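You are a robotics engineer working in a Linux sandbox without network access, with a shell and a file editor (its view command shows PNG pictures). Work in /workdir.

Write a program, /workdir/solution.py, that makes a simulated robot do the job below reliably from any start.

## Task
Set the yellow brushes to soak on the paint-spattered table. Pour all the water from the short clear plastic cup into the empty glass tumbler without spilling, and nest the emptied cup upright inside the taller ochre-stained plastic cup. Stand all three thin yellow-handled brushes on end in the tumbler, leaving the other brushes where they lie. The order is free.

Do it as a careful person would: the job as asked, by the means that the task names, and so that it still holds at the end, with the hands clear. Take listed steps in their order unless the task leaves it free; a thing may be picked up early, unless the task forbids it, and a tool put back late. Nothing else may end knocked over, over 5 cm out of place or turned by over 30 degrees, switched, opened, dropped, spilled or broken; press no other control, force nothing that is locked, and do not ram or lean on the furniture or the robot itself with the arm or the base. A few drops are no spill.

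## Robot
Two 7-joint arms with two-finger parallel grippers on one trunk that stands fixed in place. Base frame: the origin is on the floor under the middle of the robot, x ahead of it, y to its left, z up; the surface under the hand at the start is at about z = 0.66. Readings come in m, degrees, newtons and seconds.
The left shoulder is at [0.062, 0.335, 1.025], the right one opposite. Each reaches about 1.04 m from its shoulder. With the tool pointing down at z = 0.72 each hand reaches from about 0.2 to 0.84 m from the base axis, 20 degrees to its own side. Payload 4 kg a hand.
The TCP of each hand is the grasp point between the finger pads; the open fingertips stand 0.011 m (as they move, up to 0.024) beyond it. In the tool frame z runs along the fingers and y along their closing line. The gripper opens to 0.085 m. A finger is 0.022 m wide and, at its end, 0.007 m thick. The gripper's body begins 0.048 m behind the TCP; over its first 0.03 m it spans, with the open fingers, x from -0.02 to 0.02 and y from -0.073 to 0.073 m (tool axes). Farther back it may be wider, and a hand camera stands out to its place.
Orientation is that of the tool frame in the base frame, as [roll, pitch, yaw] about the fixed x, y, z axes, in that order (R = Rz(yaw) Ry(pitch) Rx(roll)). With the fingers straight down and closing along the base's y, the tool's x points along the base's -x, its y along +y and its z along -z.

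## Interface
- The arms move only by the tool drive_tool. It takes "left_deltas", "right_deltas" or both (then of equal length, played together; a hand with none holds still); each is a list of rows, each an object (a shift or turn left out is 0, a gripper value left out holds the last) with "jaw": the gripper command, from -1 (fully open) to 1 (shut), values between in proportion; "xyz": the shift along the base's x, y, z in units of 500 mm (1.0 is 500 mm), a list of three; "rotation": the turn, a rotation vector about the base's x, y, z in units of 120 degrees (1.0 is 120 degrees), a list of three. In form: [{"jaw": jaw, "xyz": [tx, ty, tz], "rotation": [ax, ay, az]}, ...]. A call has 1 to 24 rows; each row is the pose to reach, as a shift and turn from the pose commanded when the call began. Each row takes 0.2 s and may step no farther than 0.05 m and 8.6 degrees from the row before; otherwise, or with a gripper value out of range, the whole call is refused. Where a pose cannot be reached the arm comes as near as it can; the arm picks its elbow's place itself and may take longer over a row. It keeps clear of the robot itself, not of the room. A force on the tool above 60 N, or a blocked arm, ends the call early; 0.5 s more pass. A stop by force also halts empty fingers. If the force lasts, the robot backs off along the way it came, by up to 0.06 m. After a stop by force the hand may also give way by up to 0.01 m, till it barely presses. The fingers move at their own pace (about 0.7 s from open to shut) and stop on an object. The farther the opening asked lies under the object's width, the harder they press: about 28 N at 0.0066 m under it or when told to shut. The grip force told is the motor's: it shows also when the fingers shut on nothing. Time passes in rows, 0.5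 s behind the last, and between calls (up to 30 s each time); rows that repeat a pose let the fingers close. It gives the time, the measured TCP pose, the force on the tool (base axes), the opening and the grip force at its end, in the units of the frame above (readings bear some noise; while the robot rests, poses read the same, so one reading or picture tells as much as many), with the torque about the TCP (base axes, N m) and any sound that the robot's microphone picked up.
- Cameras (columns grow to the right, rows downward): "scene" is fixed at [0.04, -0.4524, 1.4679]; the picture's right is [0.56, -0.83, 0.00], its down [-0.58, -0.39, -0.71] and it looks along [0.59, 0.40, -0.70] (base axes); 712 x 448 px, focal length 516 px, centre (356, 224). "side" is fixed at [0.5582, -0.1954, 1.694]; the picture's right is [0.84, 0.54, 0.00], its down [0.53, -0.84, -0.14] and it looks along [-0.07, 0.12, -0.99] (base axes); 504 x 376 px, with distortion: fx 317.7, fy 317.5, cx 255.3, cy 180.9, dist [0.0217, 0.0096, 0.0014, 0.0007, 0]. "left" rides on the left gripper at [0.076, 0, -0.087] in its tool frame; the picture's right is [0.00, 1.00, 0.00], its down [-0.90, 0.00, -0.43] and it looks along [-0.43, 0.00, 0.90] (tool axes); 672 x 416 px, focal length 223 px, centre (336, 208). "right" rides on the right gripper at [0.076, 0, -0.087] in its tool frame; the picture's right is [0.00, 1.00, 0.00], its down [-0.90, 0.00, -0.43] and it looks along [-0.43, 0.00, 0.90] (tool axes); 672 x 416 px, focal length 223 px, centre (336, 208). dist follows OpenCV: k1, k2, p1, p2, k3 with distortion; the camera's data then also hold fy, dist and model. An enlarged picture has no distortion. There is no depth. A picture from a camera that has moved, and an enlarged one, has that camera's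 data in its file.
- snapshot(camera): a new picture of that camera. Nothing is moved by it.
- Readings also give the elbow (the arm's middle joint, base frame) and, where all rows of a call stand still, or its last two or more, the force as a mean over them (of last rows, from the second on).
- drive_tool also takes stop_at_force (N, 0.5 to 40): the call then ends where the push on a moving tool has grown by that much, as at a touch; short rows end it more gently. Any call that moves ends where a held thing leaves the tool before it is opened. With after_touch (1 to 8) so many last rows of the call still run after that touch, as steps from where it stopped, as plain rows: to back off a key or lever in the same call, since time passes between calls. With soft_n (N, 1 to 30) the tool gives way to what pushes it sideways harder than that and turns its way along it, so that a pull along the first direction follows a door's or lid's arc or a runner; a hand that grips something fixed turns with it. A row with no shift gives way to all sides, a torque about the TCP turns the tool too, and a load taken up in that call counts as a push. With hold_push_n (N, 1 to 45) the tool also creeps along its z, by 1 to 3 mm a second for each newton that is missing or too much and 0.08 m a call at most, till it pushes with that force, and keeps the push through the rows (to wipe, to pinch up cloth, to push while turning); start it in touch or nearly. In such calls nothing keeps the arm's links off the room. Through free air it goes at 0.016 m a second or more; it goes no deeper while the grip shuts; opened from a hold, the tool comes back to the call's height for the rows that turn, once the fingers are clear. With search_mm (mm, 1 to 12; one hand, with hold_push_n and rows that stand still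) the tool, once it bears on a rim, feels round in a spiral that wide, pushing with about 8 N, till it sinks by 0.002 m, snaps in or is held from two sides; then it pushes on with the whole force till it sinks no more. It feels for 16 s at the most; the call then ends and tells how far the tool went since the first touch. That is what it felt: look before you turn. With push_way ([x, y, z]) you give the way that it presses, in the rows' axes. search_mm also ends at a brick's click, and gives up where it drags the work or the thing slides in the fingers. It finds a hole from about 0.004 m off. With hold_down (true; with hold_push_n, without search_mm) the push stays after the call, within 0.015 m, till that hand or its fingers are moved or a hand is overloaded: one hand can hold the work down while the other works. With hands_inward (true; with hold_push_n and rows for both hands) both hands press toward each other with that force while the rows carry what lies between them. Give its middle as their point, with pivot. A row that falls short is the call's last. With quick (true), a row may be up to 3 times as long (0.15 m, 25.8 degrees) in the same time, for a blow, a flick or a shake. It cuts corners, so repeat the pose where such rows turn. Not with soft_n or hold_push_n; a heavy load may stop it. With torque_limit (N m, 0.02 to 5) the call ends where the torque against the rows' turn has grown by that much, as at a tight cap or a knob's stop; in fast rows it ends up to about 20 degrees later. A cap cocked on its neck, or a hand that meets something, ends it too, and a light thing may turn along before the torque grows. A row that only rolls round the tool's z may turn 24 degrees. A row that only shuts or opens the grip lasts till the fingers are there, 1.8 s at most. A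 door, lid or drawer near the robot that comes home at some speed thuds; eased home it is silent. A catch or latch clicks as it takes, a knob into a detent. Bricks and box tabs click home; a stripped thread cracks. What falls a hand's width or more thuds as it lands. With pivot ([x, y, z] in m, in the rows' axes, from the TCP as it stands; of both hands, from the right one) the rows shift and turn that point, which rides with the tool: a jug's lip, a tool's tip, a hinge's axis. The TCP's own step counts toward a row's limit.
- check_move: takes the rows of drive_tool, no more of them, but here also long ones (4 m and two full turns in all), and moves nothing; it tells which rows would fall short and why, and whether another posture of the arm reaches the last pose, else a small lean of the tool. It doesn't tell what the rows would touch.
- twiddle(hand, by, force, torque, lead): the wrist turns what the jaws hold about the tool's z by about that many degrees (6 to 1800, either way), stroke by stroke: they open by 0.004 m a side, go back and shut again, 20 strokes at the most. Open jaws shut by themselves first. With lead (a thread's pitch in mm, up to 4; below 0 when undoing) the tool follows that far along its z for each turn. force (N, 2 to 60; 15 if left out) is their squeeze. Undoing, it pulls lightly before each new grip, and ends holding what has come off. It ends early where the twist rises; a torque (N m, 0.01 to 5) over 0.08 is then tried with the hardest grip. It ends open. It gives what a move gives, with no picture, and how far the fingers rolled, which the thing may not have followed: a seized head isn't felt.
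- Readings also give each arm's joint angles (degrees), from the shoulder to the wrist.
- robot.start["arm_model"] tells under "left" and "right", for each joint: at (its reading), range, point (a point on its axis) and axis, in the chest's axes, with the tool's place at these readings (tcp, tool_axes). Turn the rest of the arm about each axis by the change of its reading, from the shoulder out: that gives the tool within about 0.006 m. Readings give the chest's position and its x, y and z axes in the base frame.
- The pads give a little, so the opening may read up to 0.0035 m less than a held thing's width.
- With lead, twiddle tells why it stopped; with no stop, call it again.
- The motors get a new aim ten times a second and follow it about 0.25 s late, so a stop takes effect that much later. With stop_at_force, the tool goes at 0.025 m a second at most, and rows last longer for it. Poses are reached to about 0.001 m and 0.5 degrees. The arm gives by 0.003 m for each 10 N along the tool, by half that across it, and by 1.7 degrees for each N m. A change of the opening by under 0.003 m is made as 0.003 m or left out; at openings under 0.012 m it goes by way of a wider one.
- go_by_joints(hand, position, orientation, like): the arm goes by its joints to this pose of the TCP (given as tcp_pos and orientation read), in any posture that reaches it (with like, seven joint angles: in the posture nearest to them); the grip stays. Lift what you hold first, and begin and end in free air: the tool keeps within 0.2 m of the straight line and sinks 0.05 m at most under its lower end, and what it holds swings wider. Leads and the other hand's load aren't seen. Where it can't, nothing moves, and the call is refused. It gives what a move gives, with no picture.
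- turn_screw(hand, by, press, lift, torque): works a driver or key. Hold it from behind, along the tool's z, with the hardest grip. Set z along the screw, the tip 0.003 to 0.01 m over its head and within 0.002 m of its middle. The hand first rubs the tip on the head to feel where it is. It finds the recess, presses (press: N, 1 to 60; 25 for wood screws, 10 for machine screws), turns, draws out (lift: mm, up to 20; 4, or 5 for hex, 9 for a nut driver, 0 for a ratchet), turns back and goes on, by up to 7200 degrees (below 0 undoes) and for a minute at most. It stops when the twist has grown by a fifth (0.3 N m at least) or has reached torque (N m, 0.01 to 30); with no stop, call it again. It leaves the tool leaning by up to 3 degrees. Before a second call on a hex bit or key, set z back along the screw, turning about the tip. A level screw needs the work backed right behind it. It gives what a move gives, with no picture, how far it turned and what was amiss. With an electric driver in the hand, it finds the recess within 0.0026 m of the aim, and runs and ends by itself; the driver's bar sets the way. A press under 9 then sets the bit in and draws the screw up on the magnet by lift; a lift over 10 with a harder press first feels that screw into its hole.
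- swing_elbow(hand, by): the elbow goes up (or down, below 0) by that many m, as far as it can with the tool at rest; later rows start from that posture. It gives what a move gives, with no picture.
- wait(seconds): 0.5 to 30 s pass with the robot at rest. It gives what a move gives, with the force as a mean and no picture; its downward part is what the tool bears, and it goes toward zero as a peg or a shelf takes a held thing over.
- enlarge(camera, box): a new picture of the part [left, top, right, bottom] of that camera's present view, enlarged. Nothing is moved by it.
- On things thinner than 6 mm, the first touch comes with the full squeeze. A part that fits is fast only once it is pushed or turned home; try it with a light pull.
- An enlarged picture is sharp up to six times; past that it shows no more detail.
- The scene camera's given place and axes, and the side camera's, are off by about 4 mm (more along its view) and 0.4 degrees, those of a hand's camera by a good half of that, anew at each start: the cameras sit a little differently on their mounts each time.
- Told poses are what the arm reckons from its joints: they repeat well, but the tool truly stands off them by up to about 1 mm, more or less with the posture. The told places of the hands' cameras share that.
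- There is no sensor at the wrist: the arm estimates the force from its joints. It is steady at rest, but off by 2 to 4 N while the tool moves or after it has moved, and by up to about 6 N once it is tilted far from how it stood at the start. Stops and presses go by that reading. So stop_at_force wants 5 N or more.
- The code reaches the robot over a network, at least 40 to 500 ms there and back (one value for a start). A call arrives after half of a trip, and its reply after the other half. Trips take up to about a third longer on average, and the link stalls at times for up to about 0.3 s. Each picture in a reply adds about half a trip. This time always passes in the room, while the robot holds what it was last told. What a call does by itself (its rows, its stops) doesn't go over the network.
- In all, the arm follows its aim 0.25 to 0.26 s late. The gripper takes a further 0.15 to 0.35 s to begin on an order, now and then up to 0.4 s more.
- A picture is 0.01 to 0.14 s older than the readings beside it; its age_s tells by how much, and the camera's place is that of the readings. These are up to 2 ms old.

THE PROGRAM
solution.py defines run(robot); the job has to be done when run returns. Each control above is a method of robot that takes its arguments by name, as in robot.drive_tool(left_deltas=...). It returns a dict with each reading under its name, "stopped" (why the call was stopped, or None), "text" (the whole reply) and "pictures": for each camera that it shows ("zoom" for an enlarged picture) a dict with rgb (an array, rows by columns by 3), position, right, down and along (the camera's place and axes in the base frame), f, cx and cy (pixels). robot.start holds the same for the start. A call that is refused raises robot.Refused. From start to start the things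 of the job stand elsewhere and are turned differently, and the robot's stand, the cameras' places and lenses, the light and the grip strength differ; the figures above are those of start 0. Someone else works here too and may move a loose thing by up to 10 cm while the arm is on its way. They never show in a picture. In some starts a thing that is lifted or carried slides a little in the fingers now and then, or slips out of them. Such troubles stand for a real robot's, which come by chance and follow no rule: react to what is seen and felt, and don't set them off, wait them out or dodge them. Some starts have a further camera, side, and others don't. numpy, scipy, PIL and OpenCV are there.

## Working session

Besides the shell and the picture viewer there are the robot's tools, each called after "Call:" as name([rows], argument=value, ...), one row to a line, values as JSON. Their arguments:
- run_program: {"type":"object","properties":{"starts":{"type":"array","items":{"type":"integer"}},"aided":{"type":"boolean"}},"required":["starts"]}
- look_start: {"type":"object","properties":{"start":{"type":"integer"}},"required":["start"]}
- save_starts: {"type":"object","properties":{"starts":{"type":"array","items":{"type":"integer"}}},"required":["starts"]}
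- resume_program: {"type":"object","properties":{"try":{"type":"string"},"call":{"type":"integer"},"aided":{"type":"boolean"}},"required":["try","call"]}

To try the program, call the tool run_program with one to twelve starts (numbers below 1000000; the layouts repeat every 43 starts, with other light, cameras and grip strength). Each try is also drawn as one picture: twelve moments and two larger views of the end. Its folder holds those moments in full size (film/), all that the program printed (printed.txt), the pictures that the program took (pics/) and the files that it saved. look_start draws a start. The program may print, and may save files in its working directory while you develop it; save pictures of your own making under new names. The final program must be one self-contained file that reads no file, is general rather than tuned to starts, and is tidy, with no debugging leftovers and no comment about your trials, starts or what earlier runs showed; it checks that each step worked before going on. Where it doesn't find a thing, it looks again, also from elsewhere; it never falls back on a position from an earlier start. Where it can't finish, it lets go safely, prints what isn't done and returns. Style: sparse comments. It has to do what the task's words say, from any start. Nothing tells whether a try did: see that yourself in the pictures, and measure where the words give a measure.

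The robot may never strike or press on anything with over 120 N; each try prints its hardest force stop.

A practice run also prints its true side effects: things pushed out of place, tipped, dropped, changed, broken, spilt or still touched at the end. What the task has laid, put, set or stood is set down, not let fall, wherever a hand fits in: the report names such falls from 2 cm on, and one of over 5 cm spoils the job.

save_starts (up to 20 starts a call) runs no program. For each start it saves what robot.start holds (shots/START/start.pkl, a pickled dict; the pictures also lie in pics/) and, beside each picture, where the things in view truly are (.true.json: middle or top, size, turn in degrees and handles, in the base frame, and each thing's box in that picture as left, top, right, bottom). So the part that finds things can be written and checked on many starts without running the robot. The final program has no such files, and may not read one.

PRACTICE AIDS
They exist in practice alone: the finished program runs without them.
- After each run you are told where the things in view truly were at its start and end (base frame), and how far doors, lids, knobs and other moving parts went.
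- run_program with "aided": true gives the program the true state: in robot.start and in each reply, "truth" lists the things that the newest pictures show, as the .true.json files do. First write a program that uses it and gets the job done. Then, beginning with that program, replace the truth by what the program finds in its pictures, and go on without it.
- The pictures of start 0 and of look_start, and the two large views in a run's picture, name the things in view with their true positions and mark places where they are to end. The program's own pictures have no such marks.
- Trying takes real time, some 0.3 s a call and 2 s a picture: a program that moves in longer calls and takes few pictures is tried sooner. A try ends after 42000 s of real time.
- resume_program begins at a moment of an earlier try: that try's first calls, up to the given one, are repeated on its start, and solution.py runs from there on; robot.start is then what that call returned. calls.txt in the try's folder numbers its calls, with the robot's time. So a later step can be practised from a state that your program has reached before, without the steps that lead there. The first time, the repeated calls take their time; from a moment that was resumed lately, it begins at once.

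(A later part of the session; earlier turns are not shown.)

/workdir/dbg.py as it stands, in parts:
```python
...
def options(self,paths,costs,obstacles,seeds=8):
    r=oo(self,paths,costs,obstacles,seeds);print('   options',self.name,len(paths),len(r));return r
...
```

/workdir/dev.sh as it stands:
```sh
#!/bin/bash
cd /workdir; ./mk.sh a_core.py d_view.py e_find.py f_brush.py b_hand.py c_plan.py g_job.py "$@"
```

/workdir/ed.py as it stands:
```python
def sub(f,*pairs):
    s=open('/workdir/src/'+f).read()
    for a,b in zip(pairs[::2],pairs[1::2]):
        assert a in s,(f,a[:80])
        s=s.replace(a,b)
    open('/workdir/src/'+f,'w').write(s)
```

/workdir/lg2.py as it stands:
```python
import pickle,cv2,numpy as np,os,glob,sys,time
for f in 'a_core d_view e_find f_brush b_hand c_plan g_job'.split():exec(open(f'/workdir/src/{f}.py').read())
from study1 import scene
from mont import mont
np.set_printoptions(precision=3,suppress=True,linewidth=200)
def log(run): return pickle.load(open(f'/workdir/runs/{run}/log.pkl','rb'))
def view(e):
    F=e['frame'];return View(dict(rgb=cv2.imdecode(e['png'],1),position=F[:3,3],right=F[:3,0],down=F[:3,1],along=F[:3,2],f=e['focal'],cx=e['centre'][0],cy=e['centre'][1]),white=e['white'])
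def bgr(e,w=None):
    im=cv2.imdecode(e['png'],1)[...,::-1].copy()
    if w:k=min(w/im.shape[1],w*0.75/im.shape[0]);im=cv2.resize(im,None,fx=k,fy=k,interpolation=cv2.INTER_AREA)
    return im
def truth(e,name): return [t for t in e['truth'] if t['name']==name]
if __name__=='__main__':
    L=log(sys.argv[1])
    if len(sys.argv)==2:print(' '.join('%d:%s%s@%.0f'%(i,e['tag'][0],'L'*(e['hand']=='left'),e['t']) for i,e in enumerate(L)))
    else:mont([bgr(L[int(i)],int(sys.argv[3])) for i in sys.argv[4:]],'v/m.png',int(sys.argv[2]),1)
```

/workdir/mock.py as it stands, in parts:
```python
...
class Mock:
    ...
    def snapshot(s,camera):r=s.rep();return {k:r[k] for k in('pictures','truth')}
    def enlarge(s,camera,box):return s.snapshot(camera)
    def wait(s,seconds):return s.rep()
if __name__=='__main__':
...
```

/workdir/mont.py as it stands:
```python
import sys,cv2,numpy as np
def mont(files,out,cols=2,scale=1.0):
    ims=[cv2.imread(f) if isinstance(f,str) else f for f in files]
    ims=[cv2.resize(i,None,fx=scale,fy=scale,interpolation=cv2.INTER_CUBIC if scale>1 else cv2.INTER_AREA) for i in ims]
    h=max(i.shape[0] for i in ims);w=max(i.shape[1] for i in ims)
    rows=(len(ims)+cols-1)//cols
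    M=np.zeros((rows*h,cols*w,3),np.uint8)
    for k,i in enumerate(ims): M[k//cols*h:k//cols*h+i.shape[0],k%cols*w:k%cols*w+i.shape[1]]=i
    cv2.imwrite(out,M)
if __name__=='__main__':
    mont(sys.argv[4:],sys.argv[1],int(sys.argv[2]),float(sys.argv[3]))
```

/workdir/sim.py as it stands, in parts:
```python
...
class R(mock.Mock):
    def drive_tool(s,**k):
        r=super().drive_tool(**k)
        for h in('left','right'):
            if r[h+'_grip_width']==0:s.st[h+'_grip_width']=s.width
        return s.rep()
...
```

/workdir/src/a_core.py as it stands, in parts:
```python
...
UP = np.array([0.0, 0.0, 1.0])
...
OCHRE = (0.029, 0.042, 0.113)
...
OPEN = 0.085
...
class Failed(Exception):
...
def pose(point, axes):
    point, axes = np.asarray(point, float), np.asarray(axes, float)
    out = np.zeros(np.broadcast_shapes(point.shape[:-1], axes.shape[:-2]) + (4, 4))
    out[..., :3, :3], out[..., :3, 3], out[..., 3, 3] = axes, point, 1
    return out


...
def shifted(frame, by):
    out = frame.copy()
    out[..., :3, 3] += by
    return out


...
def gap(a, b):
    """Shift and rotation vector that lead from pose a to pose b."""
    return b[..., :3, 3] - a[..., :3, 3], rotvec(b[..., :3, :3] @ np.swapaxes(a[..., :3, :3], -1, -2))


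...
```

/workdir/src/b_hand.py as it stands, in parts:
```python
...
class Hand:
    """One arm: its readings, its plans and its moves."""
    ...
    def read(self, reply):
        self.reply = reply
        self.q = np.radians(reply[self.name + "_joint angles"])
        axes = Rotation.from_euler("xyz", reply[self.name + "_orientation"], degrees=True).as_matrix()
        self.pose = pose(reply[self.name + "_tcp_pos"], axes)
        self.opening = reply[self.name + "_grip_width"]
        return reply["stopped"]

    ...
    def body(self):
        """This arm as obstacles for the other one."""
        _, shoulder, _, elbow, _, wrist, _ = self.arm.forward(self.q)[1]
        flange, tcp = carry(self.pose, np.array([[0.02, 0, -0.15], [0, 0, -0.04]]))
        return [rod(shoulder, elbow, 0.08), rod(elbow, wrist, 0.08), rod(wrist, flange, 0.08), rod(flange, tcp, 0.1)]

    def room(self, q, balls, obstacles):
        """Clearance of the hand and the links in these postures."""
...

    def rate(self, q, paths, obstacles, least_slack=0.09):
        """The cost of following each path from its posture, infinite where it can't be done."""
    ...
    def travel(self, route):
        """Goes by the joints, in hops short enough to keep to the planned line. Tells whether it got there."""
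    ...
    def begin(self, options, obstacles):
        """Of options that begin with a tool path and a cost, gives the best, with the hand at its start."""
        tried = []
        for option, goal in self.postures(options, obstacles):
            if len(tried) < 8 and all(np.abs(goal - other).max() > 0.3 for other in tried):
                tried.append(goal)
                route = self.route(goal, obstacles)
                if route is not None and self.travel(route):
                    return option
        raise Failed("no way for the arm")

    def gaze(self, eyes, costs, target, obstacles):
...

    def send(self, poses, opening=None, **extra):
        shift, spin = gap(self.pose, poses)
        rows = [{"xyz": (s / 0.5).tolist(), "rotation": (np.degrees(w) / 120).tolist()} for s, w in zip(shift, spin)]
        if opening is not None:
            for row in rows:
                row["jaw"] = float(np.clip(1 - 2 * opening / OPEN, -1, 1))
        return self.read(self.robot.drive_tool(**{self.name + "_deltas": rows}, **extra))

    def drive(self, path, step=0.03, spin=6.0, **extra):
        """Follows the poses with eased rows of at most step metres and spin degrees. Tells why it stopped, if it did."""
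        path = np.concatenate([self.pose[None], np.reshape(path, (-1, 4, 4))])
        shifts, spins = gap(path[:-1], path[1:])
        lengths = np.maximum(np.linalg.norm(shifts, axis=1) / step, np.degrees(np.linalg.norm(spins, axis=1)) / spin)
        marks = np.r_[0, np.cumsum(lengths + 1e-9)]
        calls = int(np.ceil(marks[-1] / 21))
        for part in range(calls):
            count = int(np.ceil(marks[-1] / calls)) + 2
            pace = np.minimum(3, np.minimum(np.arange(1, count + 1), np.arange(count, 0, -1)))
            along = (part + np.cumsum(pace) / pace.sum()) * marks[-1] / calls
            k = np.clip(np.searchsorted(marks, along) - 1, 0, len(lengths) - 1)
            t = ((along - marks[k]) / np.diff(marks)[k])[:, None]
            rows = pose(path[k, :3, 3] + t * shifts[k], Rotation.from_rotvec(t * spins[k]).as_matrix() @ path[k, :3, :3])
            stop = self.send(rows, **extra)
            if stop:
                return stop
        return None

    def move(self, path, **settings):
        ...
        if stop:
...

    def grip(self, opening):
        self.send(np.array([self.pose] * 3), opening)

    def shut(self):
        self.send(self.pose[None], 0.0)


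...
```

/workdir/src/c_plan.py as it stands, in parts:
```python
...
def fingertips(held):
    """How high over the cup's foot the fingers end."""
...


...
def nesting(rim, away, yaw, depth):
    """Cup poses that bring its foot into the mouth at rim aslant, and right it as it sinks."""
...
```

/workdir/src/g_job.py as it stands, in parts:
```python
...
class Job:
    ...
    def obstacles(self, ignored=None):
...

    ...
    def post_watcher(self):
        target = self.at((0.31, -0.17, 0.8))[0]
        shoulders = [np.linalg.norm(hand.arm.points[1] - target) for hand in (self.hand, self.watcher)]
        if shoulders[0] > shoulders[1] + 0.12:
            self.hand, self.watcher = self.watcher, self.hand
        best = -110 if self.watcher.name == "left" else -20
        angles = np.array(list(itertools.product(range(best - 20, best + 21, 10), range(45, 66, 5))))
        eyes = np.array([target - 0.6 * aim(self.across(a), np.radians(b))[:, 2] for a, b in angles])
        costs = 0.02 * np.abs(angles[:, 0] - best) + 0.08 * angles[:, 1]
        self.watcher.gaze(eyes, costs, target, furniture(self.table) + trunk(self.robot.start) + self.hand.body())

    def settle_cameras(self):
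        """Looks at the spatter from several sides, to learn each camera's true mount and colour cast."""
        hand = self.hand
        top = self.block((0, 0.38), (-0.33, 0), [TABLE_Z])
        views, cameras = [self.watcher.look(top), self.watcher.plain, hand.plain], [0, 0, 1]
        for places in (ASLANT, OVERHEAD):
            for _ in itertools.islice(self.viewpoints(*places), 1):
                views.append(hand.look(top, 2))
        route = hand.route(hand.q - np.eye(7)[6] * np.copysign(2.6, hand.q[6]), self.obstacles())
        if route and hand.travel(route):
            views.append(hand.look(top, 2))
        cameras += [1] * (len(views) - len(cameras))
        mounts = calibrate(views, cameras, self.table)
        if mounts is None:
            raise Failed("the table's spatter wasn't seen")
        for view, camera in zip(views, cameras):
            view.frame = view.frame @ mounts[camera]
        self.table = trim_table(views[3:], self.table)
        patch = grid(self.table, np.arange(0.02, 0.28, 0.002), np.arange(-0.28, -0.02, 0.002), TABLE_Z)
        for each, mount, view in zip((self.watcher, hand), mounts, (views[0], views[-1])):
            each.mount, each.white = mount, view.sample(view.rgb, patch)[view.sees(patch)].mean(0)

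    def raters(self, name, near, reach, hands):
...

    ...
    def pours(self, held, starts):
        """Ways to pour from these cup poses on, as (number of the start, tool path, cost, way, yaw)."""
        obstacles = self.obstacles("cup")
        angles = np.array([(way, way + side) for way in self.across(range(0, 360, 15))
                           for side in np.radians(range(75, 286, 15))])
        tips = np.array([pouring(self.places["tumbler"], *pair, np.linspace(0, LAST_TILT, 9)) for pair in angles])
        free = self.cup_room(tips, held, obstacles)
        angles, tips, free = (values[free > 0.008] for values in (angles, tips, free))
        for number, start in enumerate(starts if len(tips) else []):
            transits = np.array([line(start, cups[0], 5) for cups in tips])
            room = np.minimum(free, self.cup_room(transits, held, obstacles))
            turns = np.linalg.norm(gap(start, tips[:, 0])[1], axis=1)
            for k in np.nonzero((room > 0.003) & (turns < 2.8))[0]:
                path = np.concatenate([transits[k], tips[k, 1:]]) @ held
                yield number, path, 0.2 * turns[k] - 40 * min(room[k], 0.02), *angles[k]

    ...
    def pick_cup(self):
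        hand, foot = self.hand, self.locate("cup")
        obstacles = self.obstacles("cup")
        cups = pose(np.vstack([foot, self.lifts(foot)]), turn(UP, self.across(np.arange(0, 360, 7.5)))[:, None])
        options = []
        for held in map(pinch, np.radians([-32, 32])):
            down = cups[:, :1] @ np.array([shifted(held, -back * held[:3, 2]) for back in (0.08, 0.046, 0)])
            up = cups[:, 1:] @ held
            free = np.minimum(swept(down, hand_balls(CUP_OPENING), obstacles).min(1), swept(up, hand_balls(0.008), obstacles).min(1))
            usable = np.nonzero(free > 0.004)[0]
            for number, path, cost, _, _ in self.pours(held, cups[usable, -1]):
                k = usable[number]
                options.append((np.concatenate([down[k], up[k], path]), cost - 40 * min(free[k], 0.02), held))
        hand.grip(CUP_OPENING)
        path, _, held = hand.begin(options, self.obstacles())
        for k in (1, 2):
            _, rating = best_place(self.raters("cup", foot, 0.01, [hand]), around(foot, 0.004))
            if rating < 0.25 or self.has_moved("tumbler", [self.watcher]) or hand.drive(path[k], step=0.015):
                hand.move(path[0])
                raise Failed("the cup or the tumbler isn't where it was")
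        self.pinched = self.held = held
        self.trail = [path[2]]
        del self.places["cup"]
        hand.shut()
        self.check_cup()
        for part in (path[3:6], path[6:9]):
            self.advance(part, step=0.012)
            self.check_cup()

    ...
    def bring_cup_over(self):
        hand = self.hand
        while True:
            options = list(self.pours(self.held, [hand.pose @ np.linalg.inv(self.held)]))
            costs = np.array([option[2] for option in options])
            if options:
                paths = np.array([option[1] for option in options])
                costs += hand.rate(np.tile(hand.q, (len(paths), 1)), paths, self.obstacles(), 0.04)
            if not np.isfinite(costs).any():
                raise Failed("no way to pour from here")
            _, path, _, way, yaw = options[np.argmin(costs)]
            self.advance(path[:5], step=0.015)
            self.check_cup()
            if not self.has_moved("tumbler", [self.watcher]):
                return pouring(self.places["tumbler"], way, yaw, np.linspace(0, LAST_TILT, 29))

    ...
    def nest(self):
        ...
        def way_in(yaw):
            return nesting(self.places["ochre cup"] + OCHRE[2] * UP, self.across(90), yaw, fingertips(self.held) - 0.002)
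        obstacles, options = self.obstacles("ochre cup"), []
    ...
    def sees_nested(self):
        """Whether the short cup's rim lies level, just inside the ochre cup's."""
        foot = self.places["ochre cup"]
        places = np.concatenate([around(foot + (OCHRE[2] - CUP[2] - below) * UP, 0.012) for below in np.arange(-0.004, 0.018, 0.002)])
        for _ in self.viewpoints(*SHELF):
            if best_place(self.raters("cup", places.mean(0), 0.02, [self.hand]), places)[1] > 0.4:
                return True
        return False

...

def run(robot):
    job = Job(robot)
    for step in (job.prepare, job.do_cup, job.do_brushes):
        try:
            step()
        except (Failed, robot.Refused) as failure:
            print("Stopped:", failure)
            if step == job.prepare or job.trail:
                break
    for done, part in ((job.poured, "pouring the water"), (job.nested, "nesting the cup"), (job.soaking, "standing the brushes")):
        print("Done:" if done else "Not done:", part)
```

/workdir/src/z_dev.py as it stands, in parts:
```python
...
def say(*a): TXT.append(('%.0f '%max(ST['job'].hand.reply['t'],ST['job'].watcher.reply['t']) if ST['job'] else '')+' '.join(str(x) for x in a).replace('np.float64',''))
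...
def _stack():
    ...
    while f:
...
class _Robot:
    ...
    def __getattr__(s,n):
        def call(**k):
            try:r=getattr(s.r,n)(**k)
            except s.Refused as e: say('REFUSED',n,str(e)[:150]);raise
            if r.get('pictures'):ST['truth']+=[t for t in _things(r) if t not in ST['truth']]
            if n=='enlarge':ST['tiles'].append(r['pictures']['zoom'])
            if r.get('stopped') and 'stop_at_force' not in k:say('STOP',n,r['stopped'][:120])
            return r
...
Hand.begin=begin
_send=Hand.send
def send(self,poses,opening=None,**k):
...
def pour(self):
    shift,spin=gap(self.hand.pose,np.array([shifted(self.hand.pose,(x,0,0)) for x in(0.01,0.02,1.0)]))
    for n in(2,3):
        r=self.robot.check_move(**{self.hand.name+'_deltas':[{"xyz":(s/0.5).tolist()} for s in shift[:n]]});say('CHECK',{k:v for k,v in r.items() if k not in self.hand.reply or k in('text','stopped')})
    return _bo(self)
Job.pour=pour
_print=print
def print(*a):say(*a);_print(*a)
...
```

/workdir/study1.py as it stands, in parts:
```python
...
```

```bash
cd /workdir && python3 - <<'E'
from lg2 import *
L=log('017_start5')
for i in (25,27,28,29,30,31,32):
    e=L[i];I=np.linalg.inv(e['table']);print(i,e['tag'][0],[(t['name'][:5],(I@np.r_[t['centre'],1])[:3].round(4).tolist(),t['tilt'],t['yaw']) for t in e['truth'] if t['name'] in('plastic water cup','ochre-stained cup')][:2],(I@np.r_[e['places']['ochre cup'],1])[:3],(I@e['pose'])[:3,2])
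mont([bgr(L[i],520) for i in(27,28,29,30,31,32)],'v/m.png',3,1)
E
grep -n "" runs/017_start5/calls.txt | sed -n 75,100p | cut -c1-200
```

```text
25 check_cup [('plast', [0.2125, -0.2925, 0.913], 29, -173.0), ('ochre', [0.2125, -0.4325, 0.796], 0, -135.0)] [ 0.212 -0.433  0.739] [-0.134 -0.875 -0.465]
27 has_moved [('plast', [0.2125, -0.2925, 0.913], 29, -173.0), ('ochre', [0.2125, -0.4325, 0.796], 0, -135.0)] [ 0.212 -0.433  0.739] [-0.134 -0.875 -0.465]
28 check_cup [('plast', [0.2118, -0.4021, 0.905], 29, -173.0), ('ochre', [0.2125, -0.4325, 0.796], 0, -135.0)] [ 0.212 -0.433  0.739] [-0.137 -0.871 -0.472]
29 check_cup [('plast', [0.2125, -0.4155, 0.886], 25, -174.0), ('ochre', [0.2125, -0.4325, 0.796], 0, -135.0)] [ 0.212 -0.433  0.739] [-0.135 -0.836 -0.531]
30 sees_nested [('plast', [0.2012, -0.4226, 0.808], 1, -178.0), ('ochre', [0.2012, -0.4226, 0.796], 0, -138.0)] [ 0.212 -0.433  0.739] [ 0.069 -0.502 -0.862]
31 sees_nested [('plast', [0.2012, -0.4226, 0.808], 1, -178.0), ('ochre', [0.2012, -0.4226, 0.796], 0, -138.0)] [ 0.212 -0.433  0.739] [ 0.202 -0.442 -0.874]
32 sees_nested [('plast', [0.2012, -0.4226, 0.808], 1, -178.0), ('ochre', [0.2012, -0.4226, 0.796], 0, -138.0)] [ 0.212 -0.433  0.739] [-0.013 -0.484 -0.875]
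75:75 126.5 s go_by_joints
76:76 129.3 s go_by_joints
77:77 132.7 s go_by_joints
78:78 135.1 s go_by_joints
79:79 135.2 s enlarge
80:80 135.6 s enlarge
81:81 135.8 s enlarge
82:82 138.3 s drive_tool
83:83 138.4 s enlarge
84:84 140.3 s drive_tool
85:85 140.4 s enlarge
86:86 143.4 s drive_tool
87:87 145.0 s drive_tool
88:88 147.2 s drive_tool
89:89 152.3 s go_by_joints
90:90 157.2 s go_by_joints
91:91 157.3 s enlarge
92:92 159.8 s go_by_joints
93:93 159.9 s enlarge
94:94 165.2 s go_by_joints
95:95 170.3 s go_by_joints
96:96 170.4 s enlarge
97:97 174.0 s go_by_joints
98:98 177.4 s go_by_joints
99:99 177.6 s enlarge
100:100 177.8 s enlarge
```

View /workdir/v/m.png

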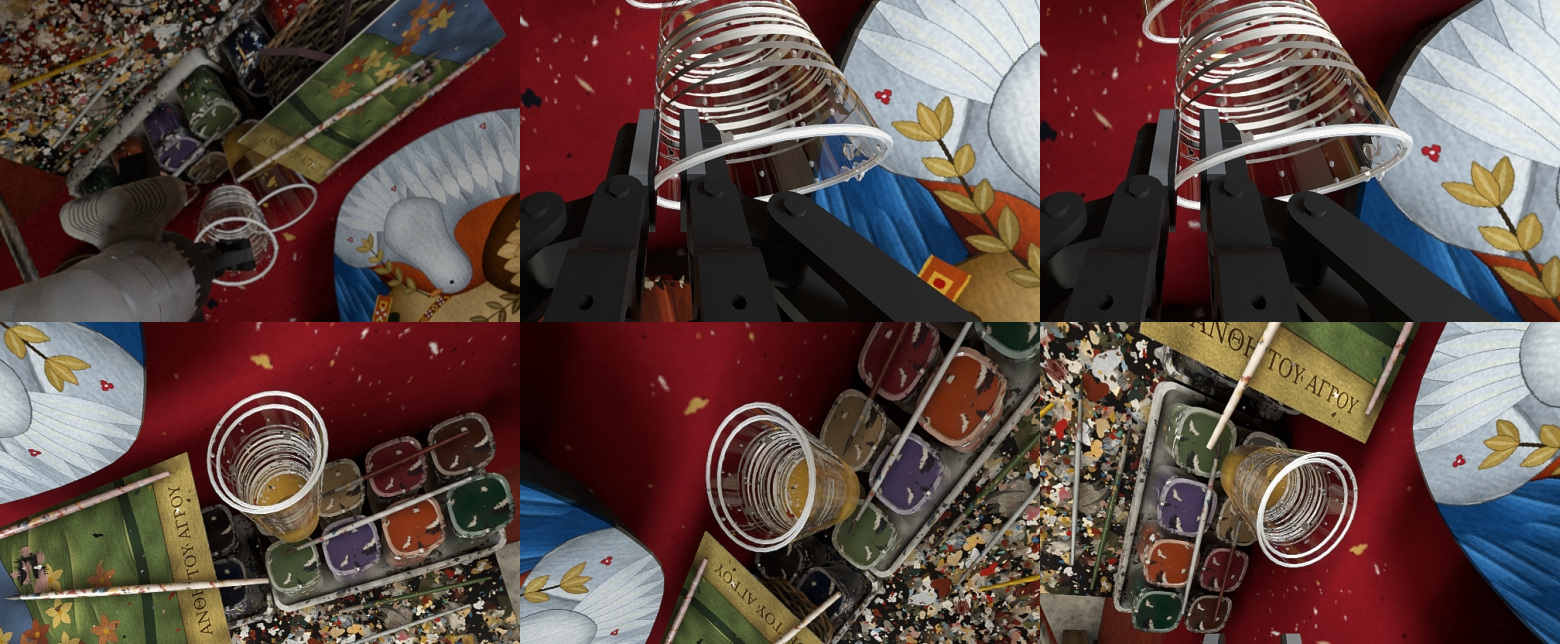

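```bash
cd /workdir && python3 - <<'E'
from ed import sub
sub('g_job.py','if route and hand.travel(route):','if route is not None and hand.travel(route):')
from lg2 import *
e=log('017_start5')[29];T=e['table'];a=np.arctan2(T[1,0],T[0,0])
f=lambda yaw:nesting(e['places']['ochre cup']+OCHRE[2]*UP,a+np.pi/2,yaw,fingertips(e['held'])-0.002)@e['held']
yaw=min(np.radians(range(0,360,5)),key=lambda y:np.abs(f(y)[4]-e['pose']).max());P=f(yaw);print(np.abs(P[4]-e['pose']).max(),fingertips(e['held']))
open('src/x3.py','w').write('''
def run(robot):
    P=np.array(%r);T=np.array(%r);I=np.linalg.inv(T)
    h=Hand.__new__(Hand);h.robot,h.name=robot,'right';h.read(robot.start)
    def show(tag):
        r=robot.snapshot(camera='left');t=r['truth'];t=t['things'] if isinstance(t,dict) else t
        print(tag,(I@h.pose)[:3,3].round(4),np.round(h.reply['right_ft_force'],1),h.opening,[(x['name'][:5],(I@np.r_[x['centre'],1])[:3].round(3).tolist(),x['tilt']) for x in t if x['name'] in('plastic water cup','ochre-stained cup')])
    for k in range(5,9):h.move(P[k],step=0.008,spin=3);show(k)
    h.grip(0.02);show('open')
    for k in range(4):h.move(shifted(h.pose,-0.01*h.pose[:3,2]),step=0.02);show('back')
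'''%(P.tolist(),T.tolist()))
E
./dev.sh x3.py
```

```text
0.0031442561620467213 0.04720432298799494
```

Call:
resume_program(try="017_start5", call=84, aided=true)

```text
start 5: the program ran to its end; ended at 155 s after 18 calls; force stops 0; side effects: none; picture: runs/018_start5/film.png
truly, at the start (base frame, m): plastic water cup middle [0.552, -0.198, 0.699], turned -135.0 degrees; brush glass middle [0.471, -0.112, 0.71], turned 79.0 degrees; ochre-stained cup middle [0.605, -0.385, 0.796], turned -135.0 degrees; fine brush middle [0.334, -0.146, 0.663], turned 48.0 degrees; fine brush middle [0.324, -0.218, 0.663], turned 48.0 degrees; fine brush middle [0.394, -0.292, 0.663], turned -170.0 degrees; waterfall panel middle [0.465, -0.557, 1.274], turned -135.0 degrees; grape slat middle [0.628, 0.163, 0.98], turned -45.0 degrees; pale lily slat middle [0.566, 0.225, 0.981], turned -45.0 degrees; round painted panel middle [0.364, -0.669, 0.82], turned -135.0 degrees; oval painted panel middle [0.728, -0.294, 1.15], turned -135.0 degrees; dark green pot lid middle [0.441, -0.472, 0.736], turned -137.0 degrees; square-headed lily slat middle [0.506, 0.285, 0.982], turned -45.0 degrees; burnt umber pot lid middle [0.484, -0.515, 0.736], turned -134.0 degrees; red ochre pot lid middle [0.483, -0.43, 0.736], turned -134.0 degrees; fine brush middle [0.53, -0.47, 0.742], turned 51.0 degrees
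truly, at the end (base frame, m): plastic water cup middle [0.594, -0.386, 0.807], turned -173.0 degrees; brush glass middle [0.471, -0.112, 0.71], turned 79.0 degrees; ochre-stained cup middle [0.594, -0.386, 0.796], turned -136.0 degrees; fine brush middle [0.334, -0.146, 0.663], turned 48.0 degrees; fine brush middle [0.324, -0.218, 0.663], turned 48.0 degrees; fine brush middle [0.394, -0.292, 0.663], turned -170.0 degrees; fine brush middle [0.638, -0.252, 0.849], turned 32.0 degrees; green earth pot lid middle [0.567, -0.346, 0.736], turned -133.0 degrees; violet pot lid middle [0.525, -0.388, 0.736], turned -136.0 degrees; fine brush middle [0.521, -0.418, 0.742], turned 50.0 degrees; grey pot lid middle [0.61, -0.389, 0.736], turned -136.0 degrees; flesh pot lid middle [0.568, -0.431, 0.736], turned -133.0 degrees; picture card middle [0.676, -0.226, 0.845], turned -135.0 degrees; fine brush middle [0.53, -0.47, 0.742], turned 51.0 degrees; red ochre pot lid middle [0.483, -0.43, 0.736], turned -134.0 degrees; dark blue pot lid middle [0.621, -0.292, 0.736], turned -137.0 degrees
5 [ 0.1864 -0.3932  0.9017] [-0.2  0.3  0.7] 0.0084 [('plast', [0.213, -0.421, 0.877], 23), ('ochre', [0.213, -0.432, 0.796], 0)]
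6 [ 0.1863 -0.4026  0.8957] [0.2 0.1 0.3] 0.0084 [('plast', [0.213, -0.428, 0.867], 17), ('ochre', [0.213, -0.432, 0.796], 0)]
7 [ 0.1864 -0.4083  0.8872] [-0.2  0.5 -0.2] 0.0084 [('plast', [0.213, -0.431, 0.857], 11), ('ochre', [0.213, -0.432, 0.796], 0)]
8 [ 0.1865 -0.4142  0.8786] [-0.5 -0.8  1.1] 0.0084 [('plast', [0.213, -0.432, 0.845], 5), ('ochre', [0.213, -0.432, 0.796], 0)]
open [ 0.1863 -0.4143  0.8784] [-0.6 -0.8  0.6] 0.0205 [('plast', [0.208, -0.43, 0.82], 3), ('ochre', [0.209, -0.43, 0.797], 2)]
back [ 0.188  -0.4082  0.8863] [ 0.5 -0.9  0.1] 0.0205 [('plast', [0.204, -0.425, 0.807], 1), ('ochre', [0.203, -0.425, 0.796], 0)]
back [ 0.1895 -0.4019  0.8942] [-0.1  0.1  0.2] 0.0205 [('plast', [0.204, -0.425, 0.807], 1), ('ochre', [0.204, -0.425, 0.796], 0)]
back [ 0.1903 -0.396   0.9024] [ 0.  -0.1  0. ] 0.0205 [('plast', [0.204, -0.425, 0.807], 1), ('ochre', [0.204, -0.425, 0.796], 0)]
back [ 0.1922 -0.3901  0.9101] [0.3 0.8 0.8] 0.0205 [('plast', [0.204, -0.425, 0.807], 1), ('ochre', [0.204, -0.425, 0.796], 0)]
```

```bash
cd /workdir && sed -i 's/for k in range(5,9):h.move(P\[k\],step=0.008,spin=3);show(k)/P[8,2,3]+=0.004;h.move(P[5:],step=0.008,spin=3);show(8)/; s/range(4):h.move(shifted(h.pose,-0.01/range(1):h.move(shifted(h.pose,-0.03/' src/x3.py && ./dev.sh x3.py
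```

```text
(no output)
```

Call:
resume_program(try="017_start5", call=84, aided=true)

```text
start 5: the program ran to its end; ended at 147 s after 6 calls; force stops 0; side effects: none; picture: runs/019_start5/film.png
truly, at the start (base frame, m): plastic water cup middle [0.552, -0.198, 0.699], turned -135.0 degrees; brush glass middle [0.471, -0.112, 0.71], turned 79.0 degrees; ochre-stained cup middle [0.605, -0.385, 0.796], turned -135.0 degrees; fine brush middle [0.334, -0.146, 0.663], turned 48.0 degrees; fine brush middle [0.324, -0.218, 0.663], turned 48.0 degrees; fine brush middle [0.394, -0.292, 0.663], turned -170.0 degrees; waterfall panel middle [0.465, -0.557, 1.274], turned -135.0 degrees; grape slat middle [0.628, 0.163, 0.98], turned -45.0 degrees; pale lily slat middle [0.566, 0.225, 0.981], turned -45.0 degrees; round painted panel middle [0.364, -0.669, 0.82], turned -135.0 degrees; oval painted panel middle [0.728, -0.294, 1.15], turned -135.0 degrees; dark green pot lid middle [0.441, -0.472, 0.736], turned -137.0 degrees; square-headed lily slat middle [0.506, 0.285, 0.982], turned -45.0 degrees; burnt umber pot lid middle [0.484, -0.515, 0.736], turned -134.0 degrees; red ochre pot lid middle [0.483, -0.43, 0.736], turned -134.0 degrees; fine brush middle [0.53, -0.47, 0.742], turned 51.0 degrees
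truly, at the end (base frame, m): plastic water cup middle [0.604, -0.385, 0.807], turned -173.0 degrees; brush glass middle [0.471, -0.112, 0.71], turned 79.0 degrees; ochre-stained cup middle [0.605, -0.385, 0.796], turned -135.0 degrees; fine brush middle [0.334, -0.146, 0.663], turned 48.0 degrees; fine brush middle [0.324, -0.218, 0.663], turned 48.0 degrees; fine brush middle [0.394, -0.292, 0.663], turned -170.0 degrees; fine brush middle [0.638, -0.252, 0.849], turned 32.0 degrees; green earth pot lid middle [0.567, -0.346, 0.736], turned -133.0 degrees; violet pot lid middle [0.525, -0.388, 0.736], turned -136.0 degrees; fine brush middle [0.521, -0.418, 0.742], turned 50.0 degrees; grey pot lid middle [0.61, -0.389, 0.736], turned -136.0 degrees; flesh pot lid middle [0.568, -0.431, 0.736], turned -133.0 degrees; fine brush middle [0.53, -0.47, 0.742], turned 51.0 degrees; red ochre pot lid middle [0.483, -0.43, 0.736], turned -134.0 degrees; picture card middle [0.676, -0.226, 0.845], turned -135.0 degrees; dark blue pot lid middle [0.621, -0.292, 0.736], turned -137.0 degrees
8 [ 0.1869 -0.4143  0.8827] [-0.5 -1.2  1. ] 0.0084 [('plast', [0.213, -0.433, 0.85], 5), ('ochre', [0.213, -0.432, 0.796], 0)]
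open [ 0.1869 -0.4142  0.8825] [-0.5 -1.1  1.1] 0.0205 [('plast', [0.212, -0.432, 0.807], 1), ('ochre', [0.213, -0.432, 0.796], 0)]
back [ 0.1907 -0.3957  0.9064] [ 1.2 -0.6  0.3] 0.0205 [('plast', [0.212, -0.432, 0.807], 1), ('ochre', [0.213, -0.432, 0.796], 0)]
```

```bash
cd /workdir && python3 - <<'E'
from ed import sub
sub('g_job.py','fingertips(self.held) - 0.002)','fingertips(self.held) - 0.0055)','* UP, 0.012) for below','* UP, 0.024) for below',
'''self.raters("cup", places.mean(0), 0.02, [self.hand])''','''self.raters("cup", places.mean(0), 0.03, [self.hand])''',
''' + self.hand.body())
''',''' + self.hand.body())
        self.robot.wait(seconds=1)
''','''            costs = np.array([option[2] for option in options])
            if options:
                paths = np.array([option[1] for option in options])
                costs += hand.rate(np.tile(hand.q, (len(paths), 1)), paths, self.obstacles(), 0.04)
            if not np.isfinite(costs).any():
                raise Failed("no way to pour from here")
            _, path, _, way, yaw = options[np.argmin(costs)]
''','''            path, _, _, way, yaw = hand.choose(options, self.obstacles())
''','as (number of the start, tool path, cost, way, yaw)','as (tool path, cost, number of the start, way, yaw)','yield number, path, 0.2 * turns[k] - 40 * min(room[k], 0.02), *angles[k]','yield path, 0.2 * turns[k] - 40 * min(room[k], 0.02), number, *angles[k]','for number, path, cost, _, _ in','for path, cost, number, _, _ in')
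sub('b_hand.py','''                if route is not None and self.travel(route):
                    return option
        raise Failed("no way for the arm")
''','''                if route is not None and self.travel(route) and self.reaches(option[0]):
                    return option
        raise Failed("no way for the arm")

    def choose(self, options, obstacles):
        """The best of such options whose path goes on from where the hand is."""
        if options:
            paths, costs = (np.array([option[k] for option in options]) for k in (0, 1))
            costs += self.rate(np.tile(self.q, (len(paths), 1)), paths, obstacles, 0.04)
            for k in np.argsort(costs):
                if np.isfinite(costs[k]) and self.reaches(paths[k]):
                    return options[k]
        raise Failed("no way for the arm from here")
''','''    def send(self, poses, opening=None, **extra):
        shift, spin = gap(self.pose, poses)
        rows = [{"xyz": (s / 0.5).tolist(), "rotation": (np.degrees(w) / 120).tolist()} for s, w in zip(shift, spin)]
        if opening is not None:
            for row in rows:
                row["jaw"] = float(np.clip(1 - 2 * opening / OPEN, -1, 1))
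        return self.read(self.robot.drive_tool(**{self.name + "_deltas": rows}, **extra))
''','''    def rows(self, poses, **jaw):
        return {self.name + "_deltas": [{"xyz": (shift / 0.5).tolist(), "rotation": (np.degrees(spin) / 120).tolist(), **jaw}
                                        for shift, spin in zip(*gap(self.pose, poses))]}

    def reaches(self, path):
        try:
            return len(path) < 2 or "fall short" not in self.robot.check_move(**self.rows(path))["text"]
        except self.robot.Refused:
            return False

    def send(self, rows, **extra):
        return self.read(self.robot.drive_tool(**rows, **extra))
''','stop = self.send(rows, **extra)','stop = self.send(self.rows(poses), **extra)','            rows = pose(path[k','            poses = pose(path[k','self.send(np.array([self.pose] * 3), opening)','self.send(self.rows(np.array([self.pose] * 3), jaw=1 - 2 * opening / OPEN))','self.send(self.pose[None], 0.0)','self.send(self.rows(self.pose[None], jaw=1))')
s=open('src/z_dev.py').read()
a=s.index('_send=Hand.send');b=s.index('_print=print')
s=s[:a]+'''_drive=Hand.drive
def drive(self,path,*a,**k):
    r=_drive(self,path,*a,**k);a,b=gap(self.pose,np.reshape(path,(-1,4,4))[-1])
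    if not r and (np.linalg.norm(a)>0.003 or np.linalg.norm(b)>0.026):say('SHORT',_stack()[:1],(1000*a).round(1),np.degrees(b).round(1),np.degrees(self.q).round())
    return r
Hand.drive=drive
'''+s[b:]
s=s.replace("            if n=='enlarge'","            if n=='check_move' and 'short' in r['text']:say('REFUSED check',_stack()[:1],r['text'][-170:])\n            if n=='enlarge'")
open('src/z_dev.py','w').write(s)
s=open('mock.py').read()
if 'check_move' not in s:open('mock.py','w').write(s.replace("    def wait(","    def check_move(s,**k):return {'text':''}\n    def wait("))
E
OMP_NUM_THREADS=1 python3 sim.py none '[32]'; ./dev.sh z_dev.py
```

```text
32 none  OK 3 pp685 nt15 ph73 sh169 ph49 x sh89 ph24 x sh60 49s 
```

Call:
run_program(starts=[32,28,0,12], aided=true)

```text
start 32: the program ran to its end; ended at 691 s after 395 calls; force stops 0; side effects: none; picture: runs/020_start32/film.png
truly, at the start (base frame, m): plastic water cup middle [0.569, 0.255, 0.699], turned 97.0 degrees; brush glass middle [0.476, 0.259, 0.71], turned 85.0 degrees; ochre-stained cup middle [0.8, 0.155, 0.796], turned -90.0 degrees; fine brush middle [0.42, 0.1, 0.663], turned -90.0 degrees; fine brush middle [0.485, 0.09, 0.663], turned -90.0 degrees; fine brush middle [0.523, 0.069, 0.663], turned -98.0 degrees; grape slat middle [0.429, 0.559, 0.98], turned 0.0 degrees; pale lily slat middle [0.341, 0.559, 0.981], turned 0.0 degrees; square-headed lily slat middle [0.256, 0.559, 0.982], turned 0.0 degrees; coppered lily slat middle [0.174, 0.559, 0.979], turned 0.0 degrees; water lily slat middle [0.095, 0.559, 0.979], turned 0.0 degrees; picture card middle [0.738, 0.318, 0.845], turned -90.0 degrees; fine brush middle [0.73, 0.273, 0.849], turned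 77.0 degrees; rinsing mug middle [0.51, 0.424, 0.696], turned 135.0 degrees; oval painted panel middle [0.822, 0.306, 1.15], turned -90.0 degrees; paint rag middle [0.433, 0.356, 0.678], its own corners [[0.351, 0.341, 0.658], [0.486, 0.314, 0.662], [0.51, 0.36, 0.664], [0.38, 0.394, 0.661]], 35% lying open
truly, at the end (base frame, m): plastic water cup middle [0.8, 0.154, 0.808], turned 71.0 degrees; brush glass middle [0.476, 0.259, 0.71], turned 85.0 degrees; ochre-stained cup middle [0.8, 0.155, 0.796], turned -90.0 degrees; fine brush middle [0.492, 0.298, 0.783], turned -110.0 degrees; fine brush middle [0.493, 0.269, 0.757], turned -143.0 degrees; fine brush middle [0.474, 0.263, 0.75], turned -82.0 degrees; fine brush middle [0.73, 0.273, 0.849], turned 77.0 degrees; picture card middle [0.738, 0.318, 0.845], turned -90.0 degrees; oval painted panel middle [0.822, 0.306, 1.15], turned -90.0 degrees; green earth pot lid middle [0.746, 0.156, 0.736], turned -88.0 degrees; violet pot lid middle [0.746, 0.097, 0.736], turned -91.0 degrees; wicker basket middle [0.742, 0.312, 0.792], turned -88.0 degrees; fine brush middle [0.808, 0.325, 0.849], turned 89.0 degrees; dark blue pot lid middle [0.746, 0.233, 0.736], turned -92.0 degrees; fine brush middle [0.764, 0.072, 0.742], turned 95.0 degrees; red ochre pot lid middle [0.746, 0.037, 0.736], turned -89.0 degrees
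Trying again: the cup has slipped
Trying again: the cup or the tumbler isn't where it was
Trying again: the cup has slipped
Trying again: no way for the arm
Trying again: no way for the arm
Trying again: no way for the arm
Trying again: no way for the arm
Stopped: no way for the arm
Done: pouring the water
Done: nesting the cup
Not done: standing the brushes

start 28: the program ran to its end; ended at 428 s after 283 calls; force stops 0; side effects: none; picture: runs/020_start28/film.png
truly, at the start (base frame, m): plastic water cup middle [0.63, 0.25, 0.699], turned -90.0 degrees; brush glass middle [0.498, 0.234, 0.71], turned 152.0 degrees; ochre-stained cup middle [0.8, 0.155, 0.796], turned -90.0 degrees; fine brush middle [0.42, 0.1, 0.663], turned -90.0 degrees; fine brush middle [0.479, 0.068, 0.663], turned -107.0 degrees; fine brush middle [0.597, 0.104, 0.663], turned -109.0 degrees; pale lily slat middle [0.341, 0.559, 0.981], turned 0.0 degrees; grape slat middle [0.429, 0.559, 0.98], turned 0.0 degrees; square-headed lily slat middle [0.256, 0.559, 0.982], turned 0.0 degrees; waterfall panel middle [0.823, -0.066, 1.274], turned -90.0 degrees; coppered lily slat middle [0.174, 0.559, 0.979], turned 0.0 degrees; water lily slat middle [0.095, 0.559, 0.979], turned 0.0 degrees
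truly, at the end (base frame, m): plastic water cup middle [0.8, 0.155, 0.8], turned -30.0 degrees; brush glass middle [0.498, 0.234, 0.71], turned 152.0 degrees; ochre-stained cup middle [0.8, 0.155, 0.796], turned -90.0 degrees; fine brush middle [0.518, 0.271, 0.783], turned -121.0 degrees; fine brush middle [0.497, 0.252, 0.757], turned -93.0 degrees; fine brush middle [0.514, 0.22, 0.745], turned 176.0 degrees; fine brush middle [0.73, 0.273, 0.849], turned 77.0 degrees; picture card middle [0.738, 0.318, 0.845], turned -90.0 degrees; oval painted panel middle [0.822, 0.306, 1.15], turned -90.0 degrees; green earth pot lid middle [0.746, 0.156, 0.736], turned -88.0 degrees; violet pot lid middle [0.746, 0.097, 0.736], turned -91.0 degrees; waterfall panel middle [0.823, -0.066, 1.274], turned -90.0 degrees; wicker basket middle [0.742, 0.312, 0.792], turned -88.0 degrees; dark blue pot lid middle [0.746, 0.233, 0.736], turned -92.0 degrees; fine brush middle [0.764, 0.072, 0.742], turned 95.0 degrees; red ochre pot lid middle [0.746, 0.037, 0.736], turned -89.0 degrees
Trying again: the cup has slipped
Trying again: stopped in row 7 (left hand): the held thing left the tool; the commanded pose is now the measured one
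Done: pouring the water
Done: nesting the cup
Done: standing the brushes

start 0: the program ran to its end; ended at 318 s after 211 calls; force stops 0; side effects: none; picture: runs/020_start0/film.png
truly, at the start (base frame, m): plastic water cup middle [0.658, -0.163, 0.699], turned -135.0 degrees; brush glass middle [0.594, -0.071, 0.71], turned -135.0 degrees; ochre-stained cup middle [0.711, -0.35, 0.796], turned -135.0 degrees; fine brush middle [0.439, -0.105, 0.663], turned -136.0 degrees; fine brush middle [0.453, -0.196, 0.663], turned 23.0 degrees; fine brush middle [0.533, -0.237, 0.663], turned 26.0 degrees; waterfall panel middle [0.571, -0.522, 1.274], turned -135.0 degrees; pale lily slat middle [0.672, 0.261, 0.981], turned -45.0 degrees; square-headed lily slat middle [0.612, 0.321, 0.982], turned -45.0 degrees; grape slat middle [0.734, 0.198, 0.98], turned -45.0 degrees; coppered lily slat middle [0.554, 0.378, 0.979], turned -45.0 degrees; oval painted panel middle [0.834, -0.258, 1.15], turned -135.0 degrees; water lily slat middle [0.498, 0.434, 0.979], turned -45.0 degrees; fine brush middle [0.745, -0.216, 0.849], turned 32.0 degrees; dark green pot lid middle [0.547, -0.437, 0.736], turned -137.0 degrees; red ochre pot lid middle [0.589, -0.395, 0.736], turned -134.0 degrees
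truly, at the end (base frame, m): plastic water cup middle [0.711, -0.35, 0.809], turned -150.0 degrees; brush glass middle [0.594, -0.071, 0.71], turned -135.0 degrees; ochre-stained cup middle [0.711, -0.35, 0.796], turned -135.0 degrees; fine brush middle [0.621, -0.038, 0.782], turned -127.0 degrees; fine brush middle [0.617, -0.082, 0.755], turned 177.0 degrees; fine brush middle [0.607, -0.077, 0.745], turned 168.0 degrees; square-headed lily slat middle [0.612, 0.321, 0.982], turned -45.0 degrees; oval painted panel middle [0.834, -0.258, 1.15], turned -135.0 degrees; fine brush middle [0.745, -0.216, 0.849], turned 32.0 degrees; coppered lily slat middle [0.554, 0.378, 0.979], turned -45.0 degrees; grape slat middle [0.734, 0.198, 0.98], turned -45.0 degrees; pale lily slat middle [0.672, 0.261, 0.981], turned -45.0 degrees; picture card middle [0.782, -0.191, 0.845], turned -135.0 degrees; water lily slat middle [0.498, 0.434, 0.979], turned -45.0 degrees; fine brush middle [0.837, -0.235, 0.849], turned 44.0 degrees; wicker basket middle [0.781, -0.198, 0.792], turned -133.0 degrees
Done: pouring the water
Done: nesting the cup
Done: standing the brushes

start 12: the program ran to its end; ended at 422 s after 232 calls; force stops 0; side effects: none; picture: runs/020_start12/film.png
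truly, at the start (base frame, m): plastic water cup middle [0.622, -0.127, 0.699], turned -135.0 degrees; brush glass middle [0.559, -0.035, 0.71], turned -135.0 degrees; ochre-stained cup middle [0.675, -0.315, 0.796], turned -135.0 degrees; fine brush middle [0.368, -0.085, 0.663], turned -135.0 degrees; fine brush middle [0.407, -0.117, 0.663], turned -135.0 degrees; fine brush middle [0.467, -0.192, 0.663], turned 173.0 degrees; waterfall panel middle [0.536, -0.487, 1.274], turned -135.0 degrees; grape slat middle [0.699, 0.233, 0.98], turned -45.0 degrees; pale lily slat middle [0.636, 0.296, 0.981], turned -45.0 degrees; square-headed lily slat middle [0.576, 0.356, 0.982], turned -45.0 degrees; oval painted panel middle [0.798, -0.223, 1.15], turned -135.0 degrees; fine brush middle [0.709, -0.181, 0.849], turned 32.0 degrees; picture card middle [0.747, -0.155, 0.845], turned -135.0 degrees; coppered lily slat middle [0.518, 0.413, 0.979], turned -45.0 degrees; paint rag middle [0.558, 0.087, 0.678], its own corners [[0.489, 0.135, 0.658], [0.566, 0.02, 0.662], [0.615, 0.035, 0.664], [0.547, 0.152, 0.661]], 35% lying open; rinsing mug middle [0.66, 0.08, 0.696], turned 90.0 degrees
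truly, at the end (base frame, m): plastic water cup middle [0.676, -0.314, 0.8], turned -165.0 degrees; brush glass middle [0.559, -0.035, 0.71], turned -135.0 degrees; ochre-stained cup middle [0.676, -0.314, 0.796], turned -135.0 degrees; fine brush middle [0.601, -0.039, 0.782], turned 174.0 degrees; fine brush middle [0.572, -0.024, 0.757], turned -143.0 degrees; fine brush middle [0.552, -0.056, 0.746], turned 115.0 degrees; oval painted panel middle [0.798, -0.223, 1.15], turned -135.0 degrees; fine brush middle [0.709, -0.181, 0.849], turned 32.0 degrees; grape slat middle [0.699, 0.233, 0.98], turned -45.0 degrees; picture card middle [0.747, -0.155, 0.845], turned -135.0 degrees; square-headed lily slat middle [0.576, 0.356, 0.982], turned -45.0 degrees; pale lily slat middle [0.636, 0.296, 0.981], turned -45.0 degrees; coppered lily slat middle [0.518, 0.413, 0.979], turned -45.0 degrees; fine brush middle [0.801, -0.2, 0.849], turned 44.0 degrees; wicker basket middle [0.745, -0.163, 0.792], turned -133.0 degrees; water lily slat middle [0.462, 0.469, 0.979], turned -45.0 degrees
Trying again: a brush isn't where it was
Done: pouring the water
Done: nesting the cup
Done: standing the brushes
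```

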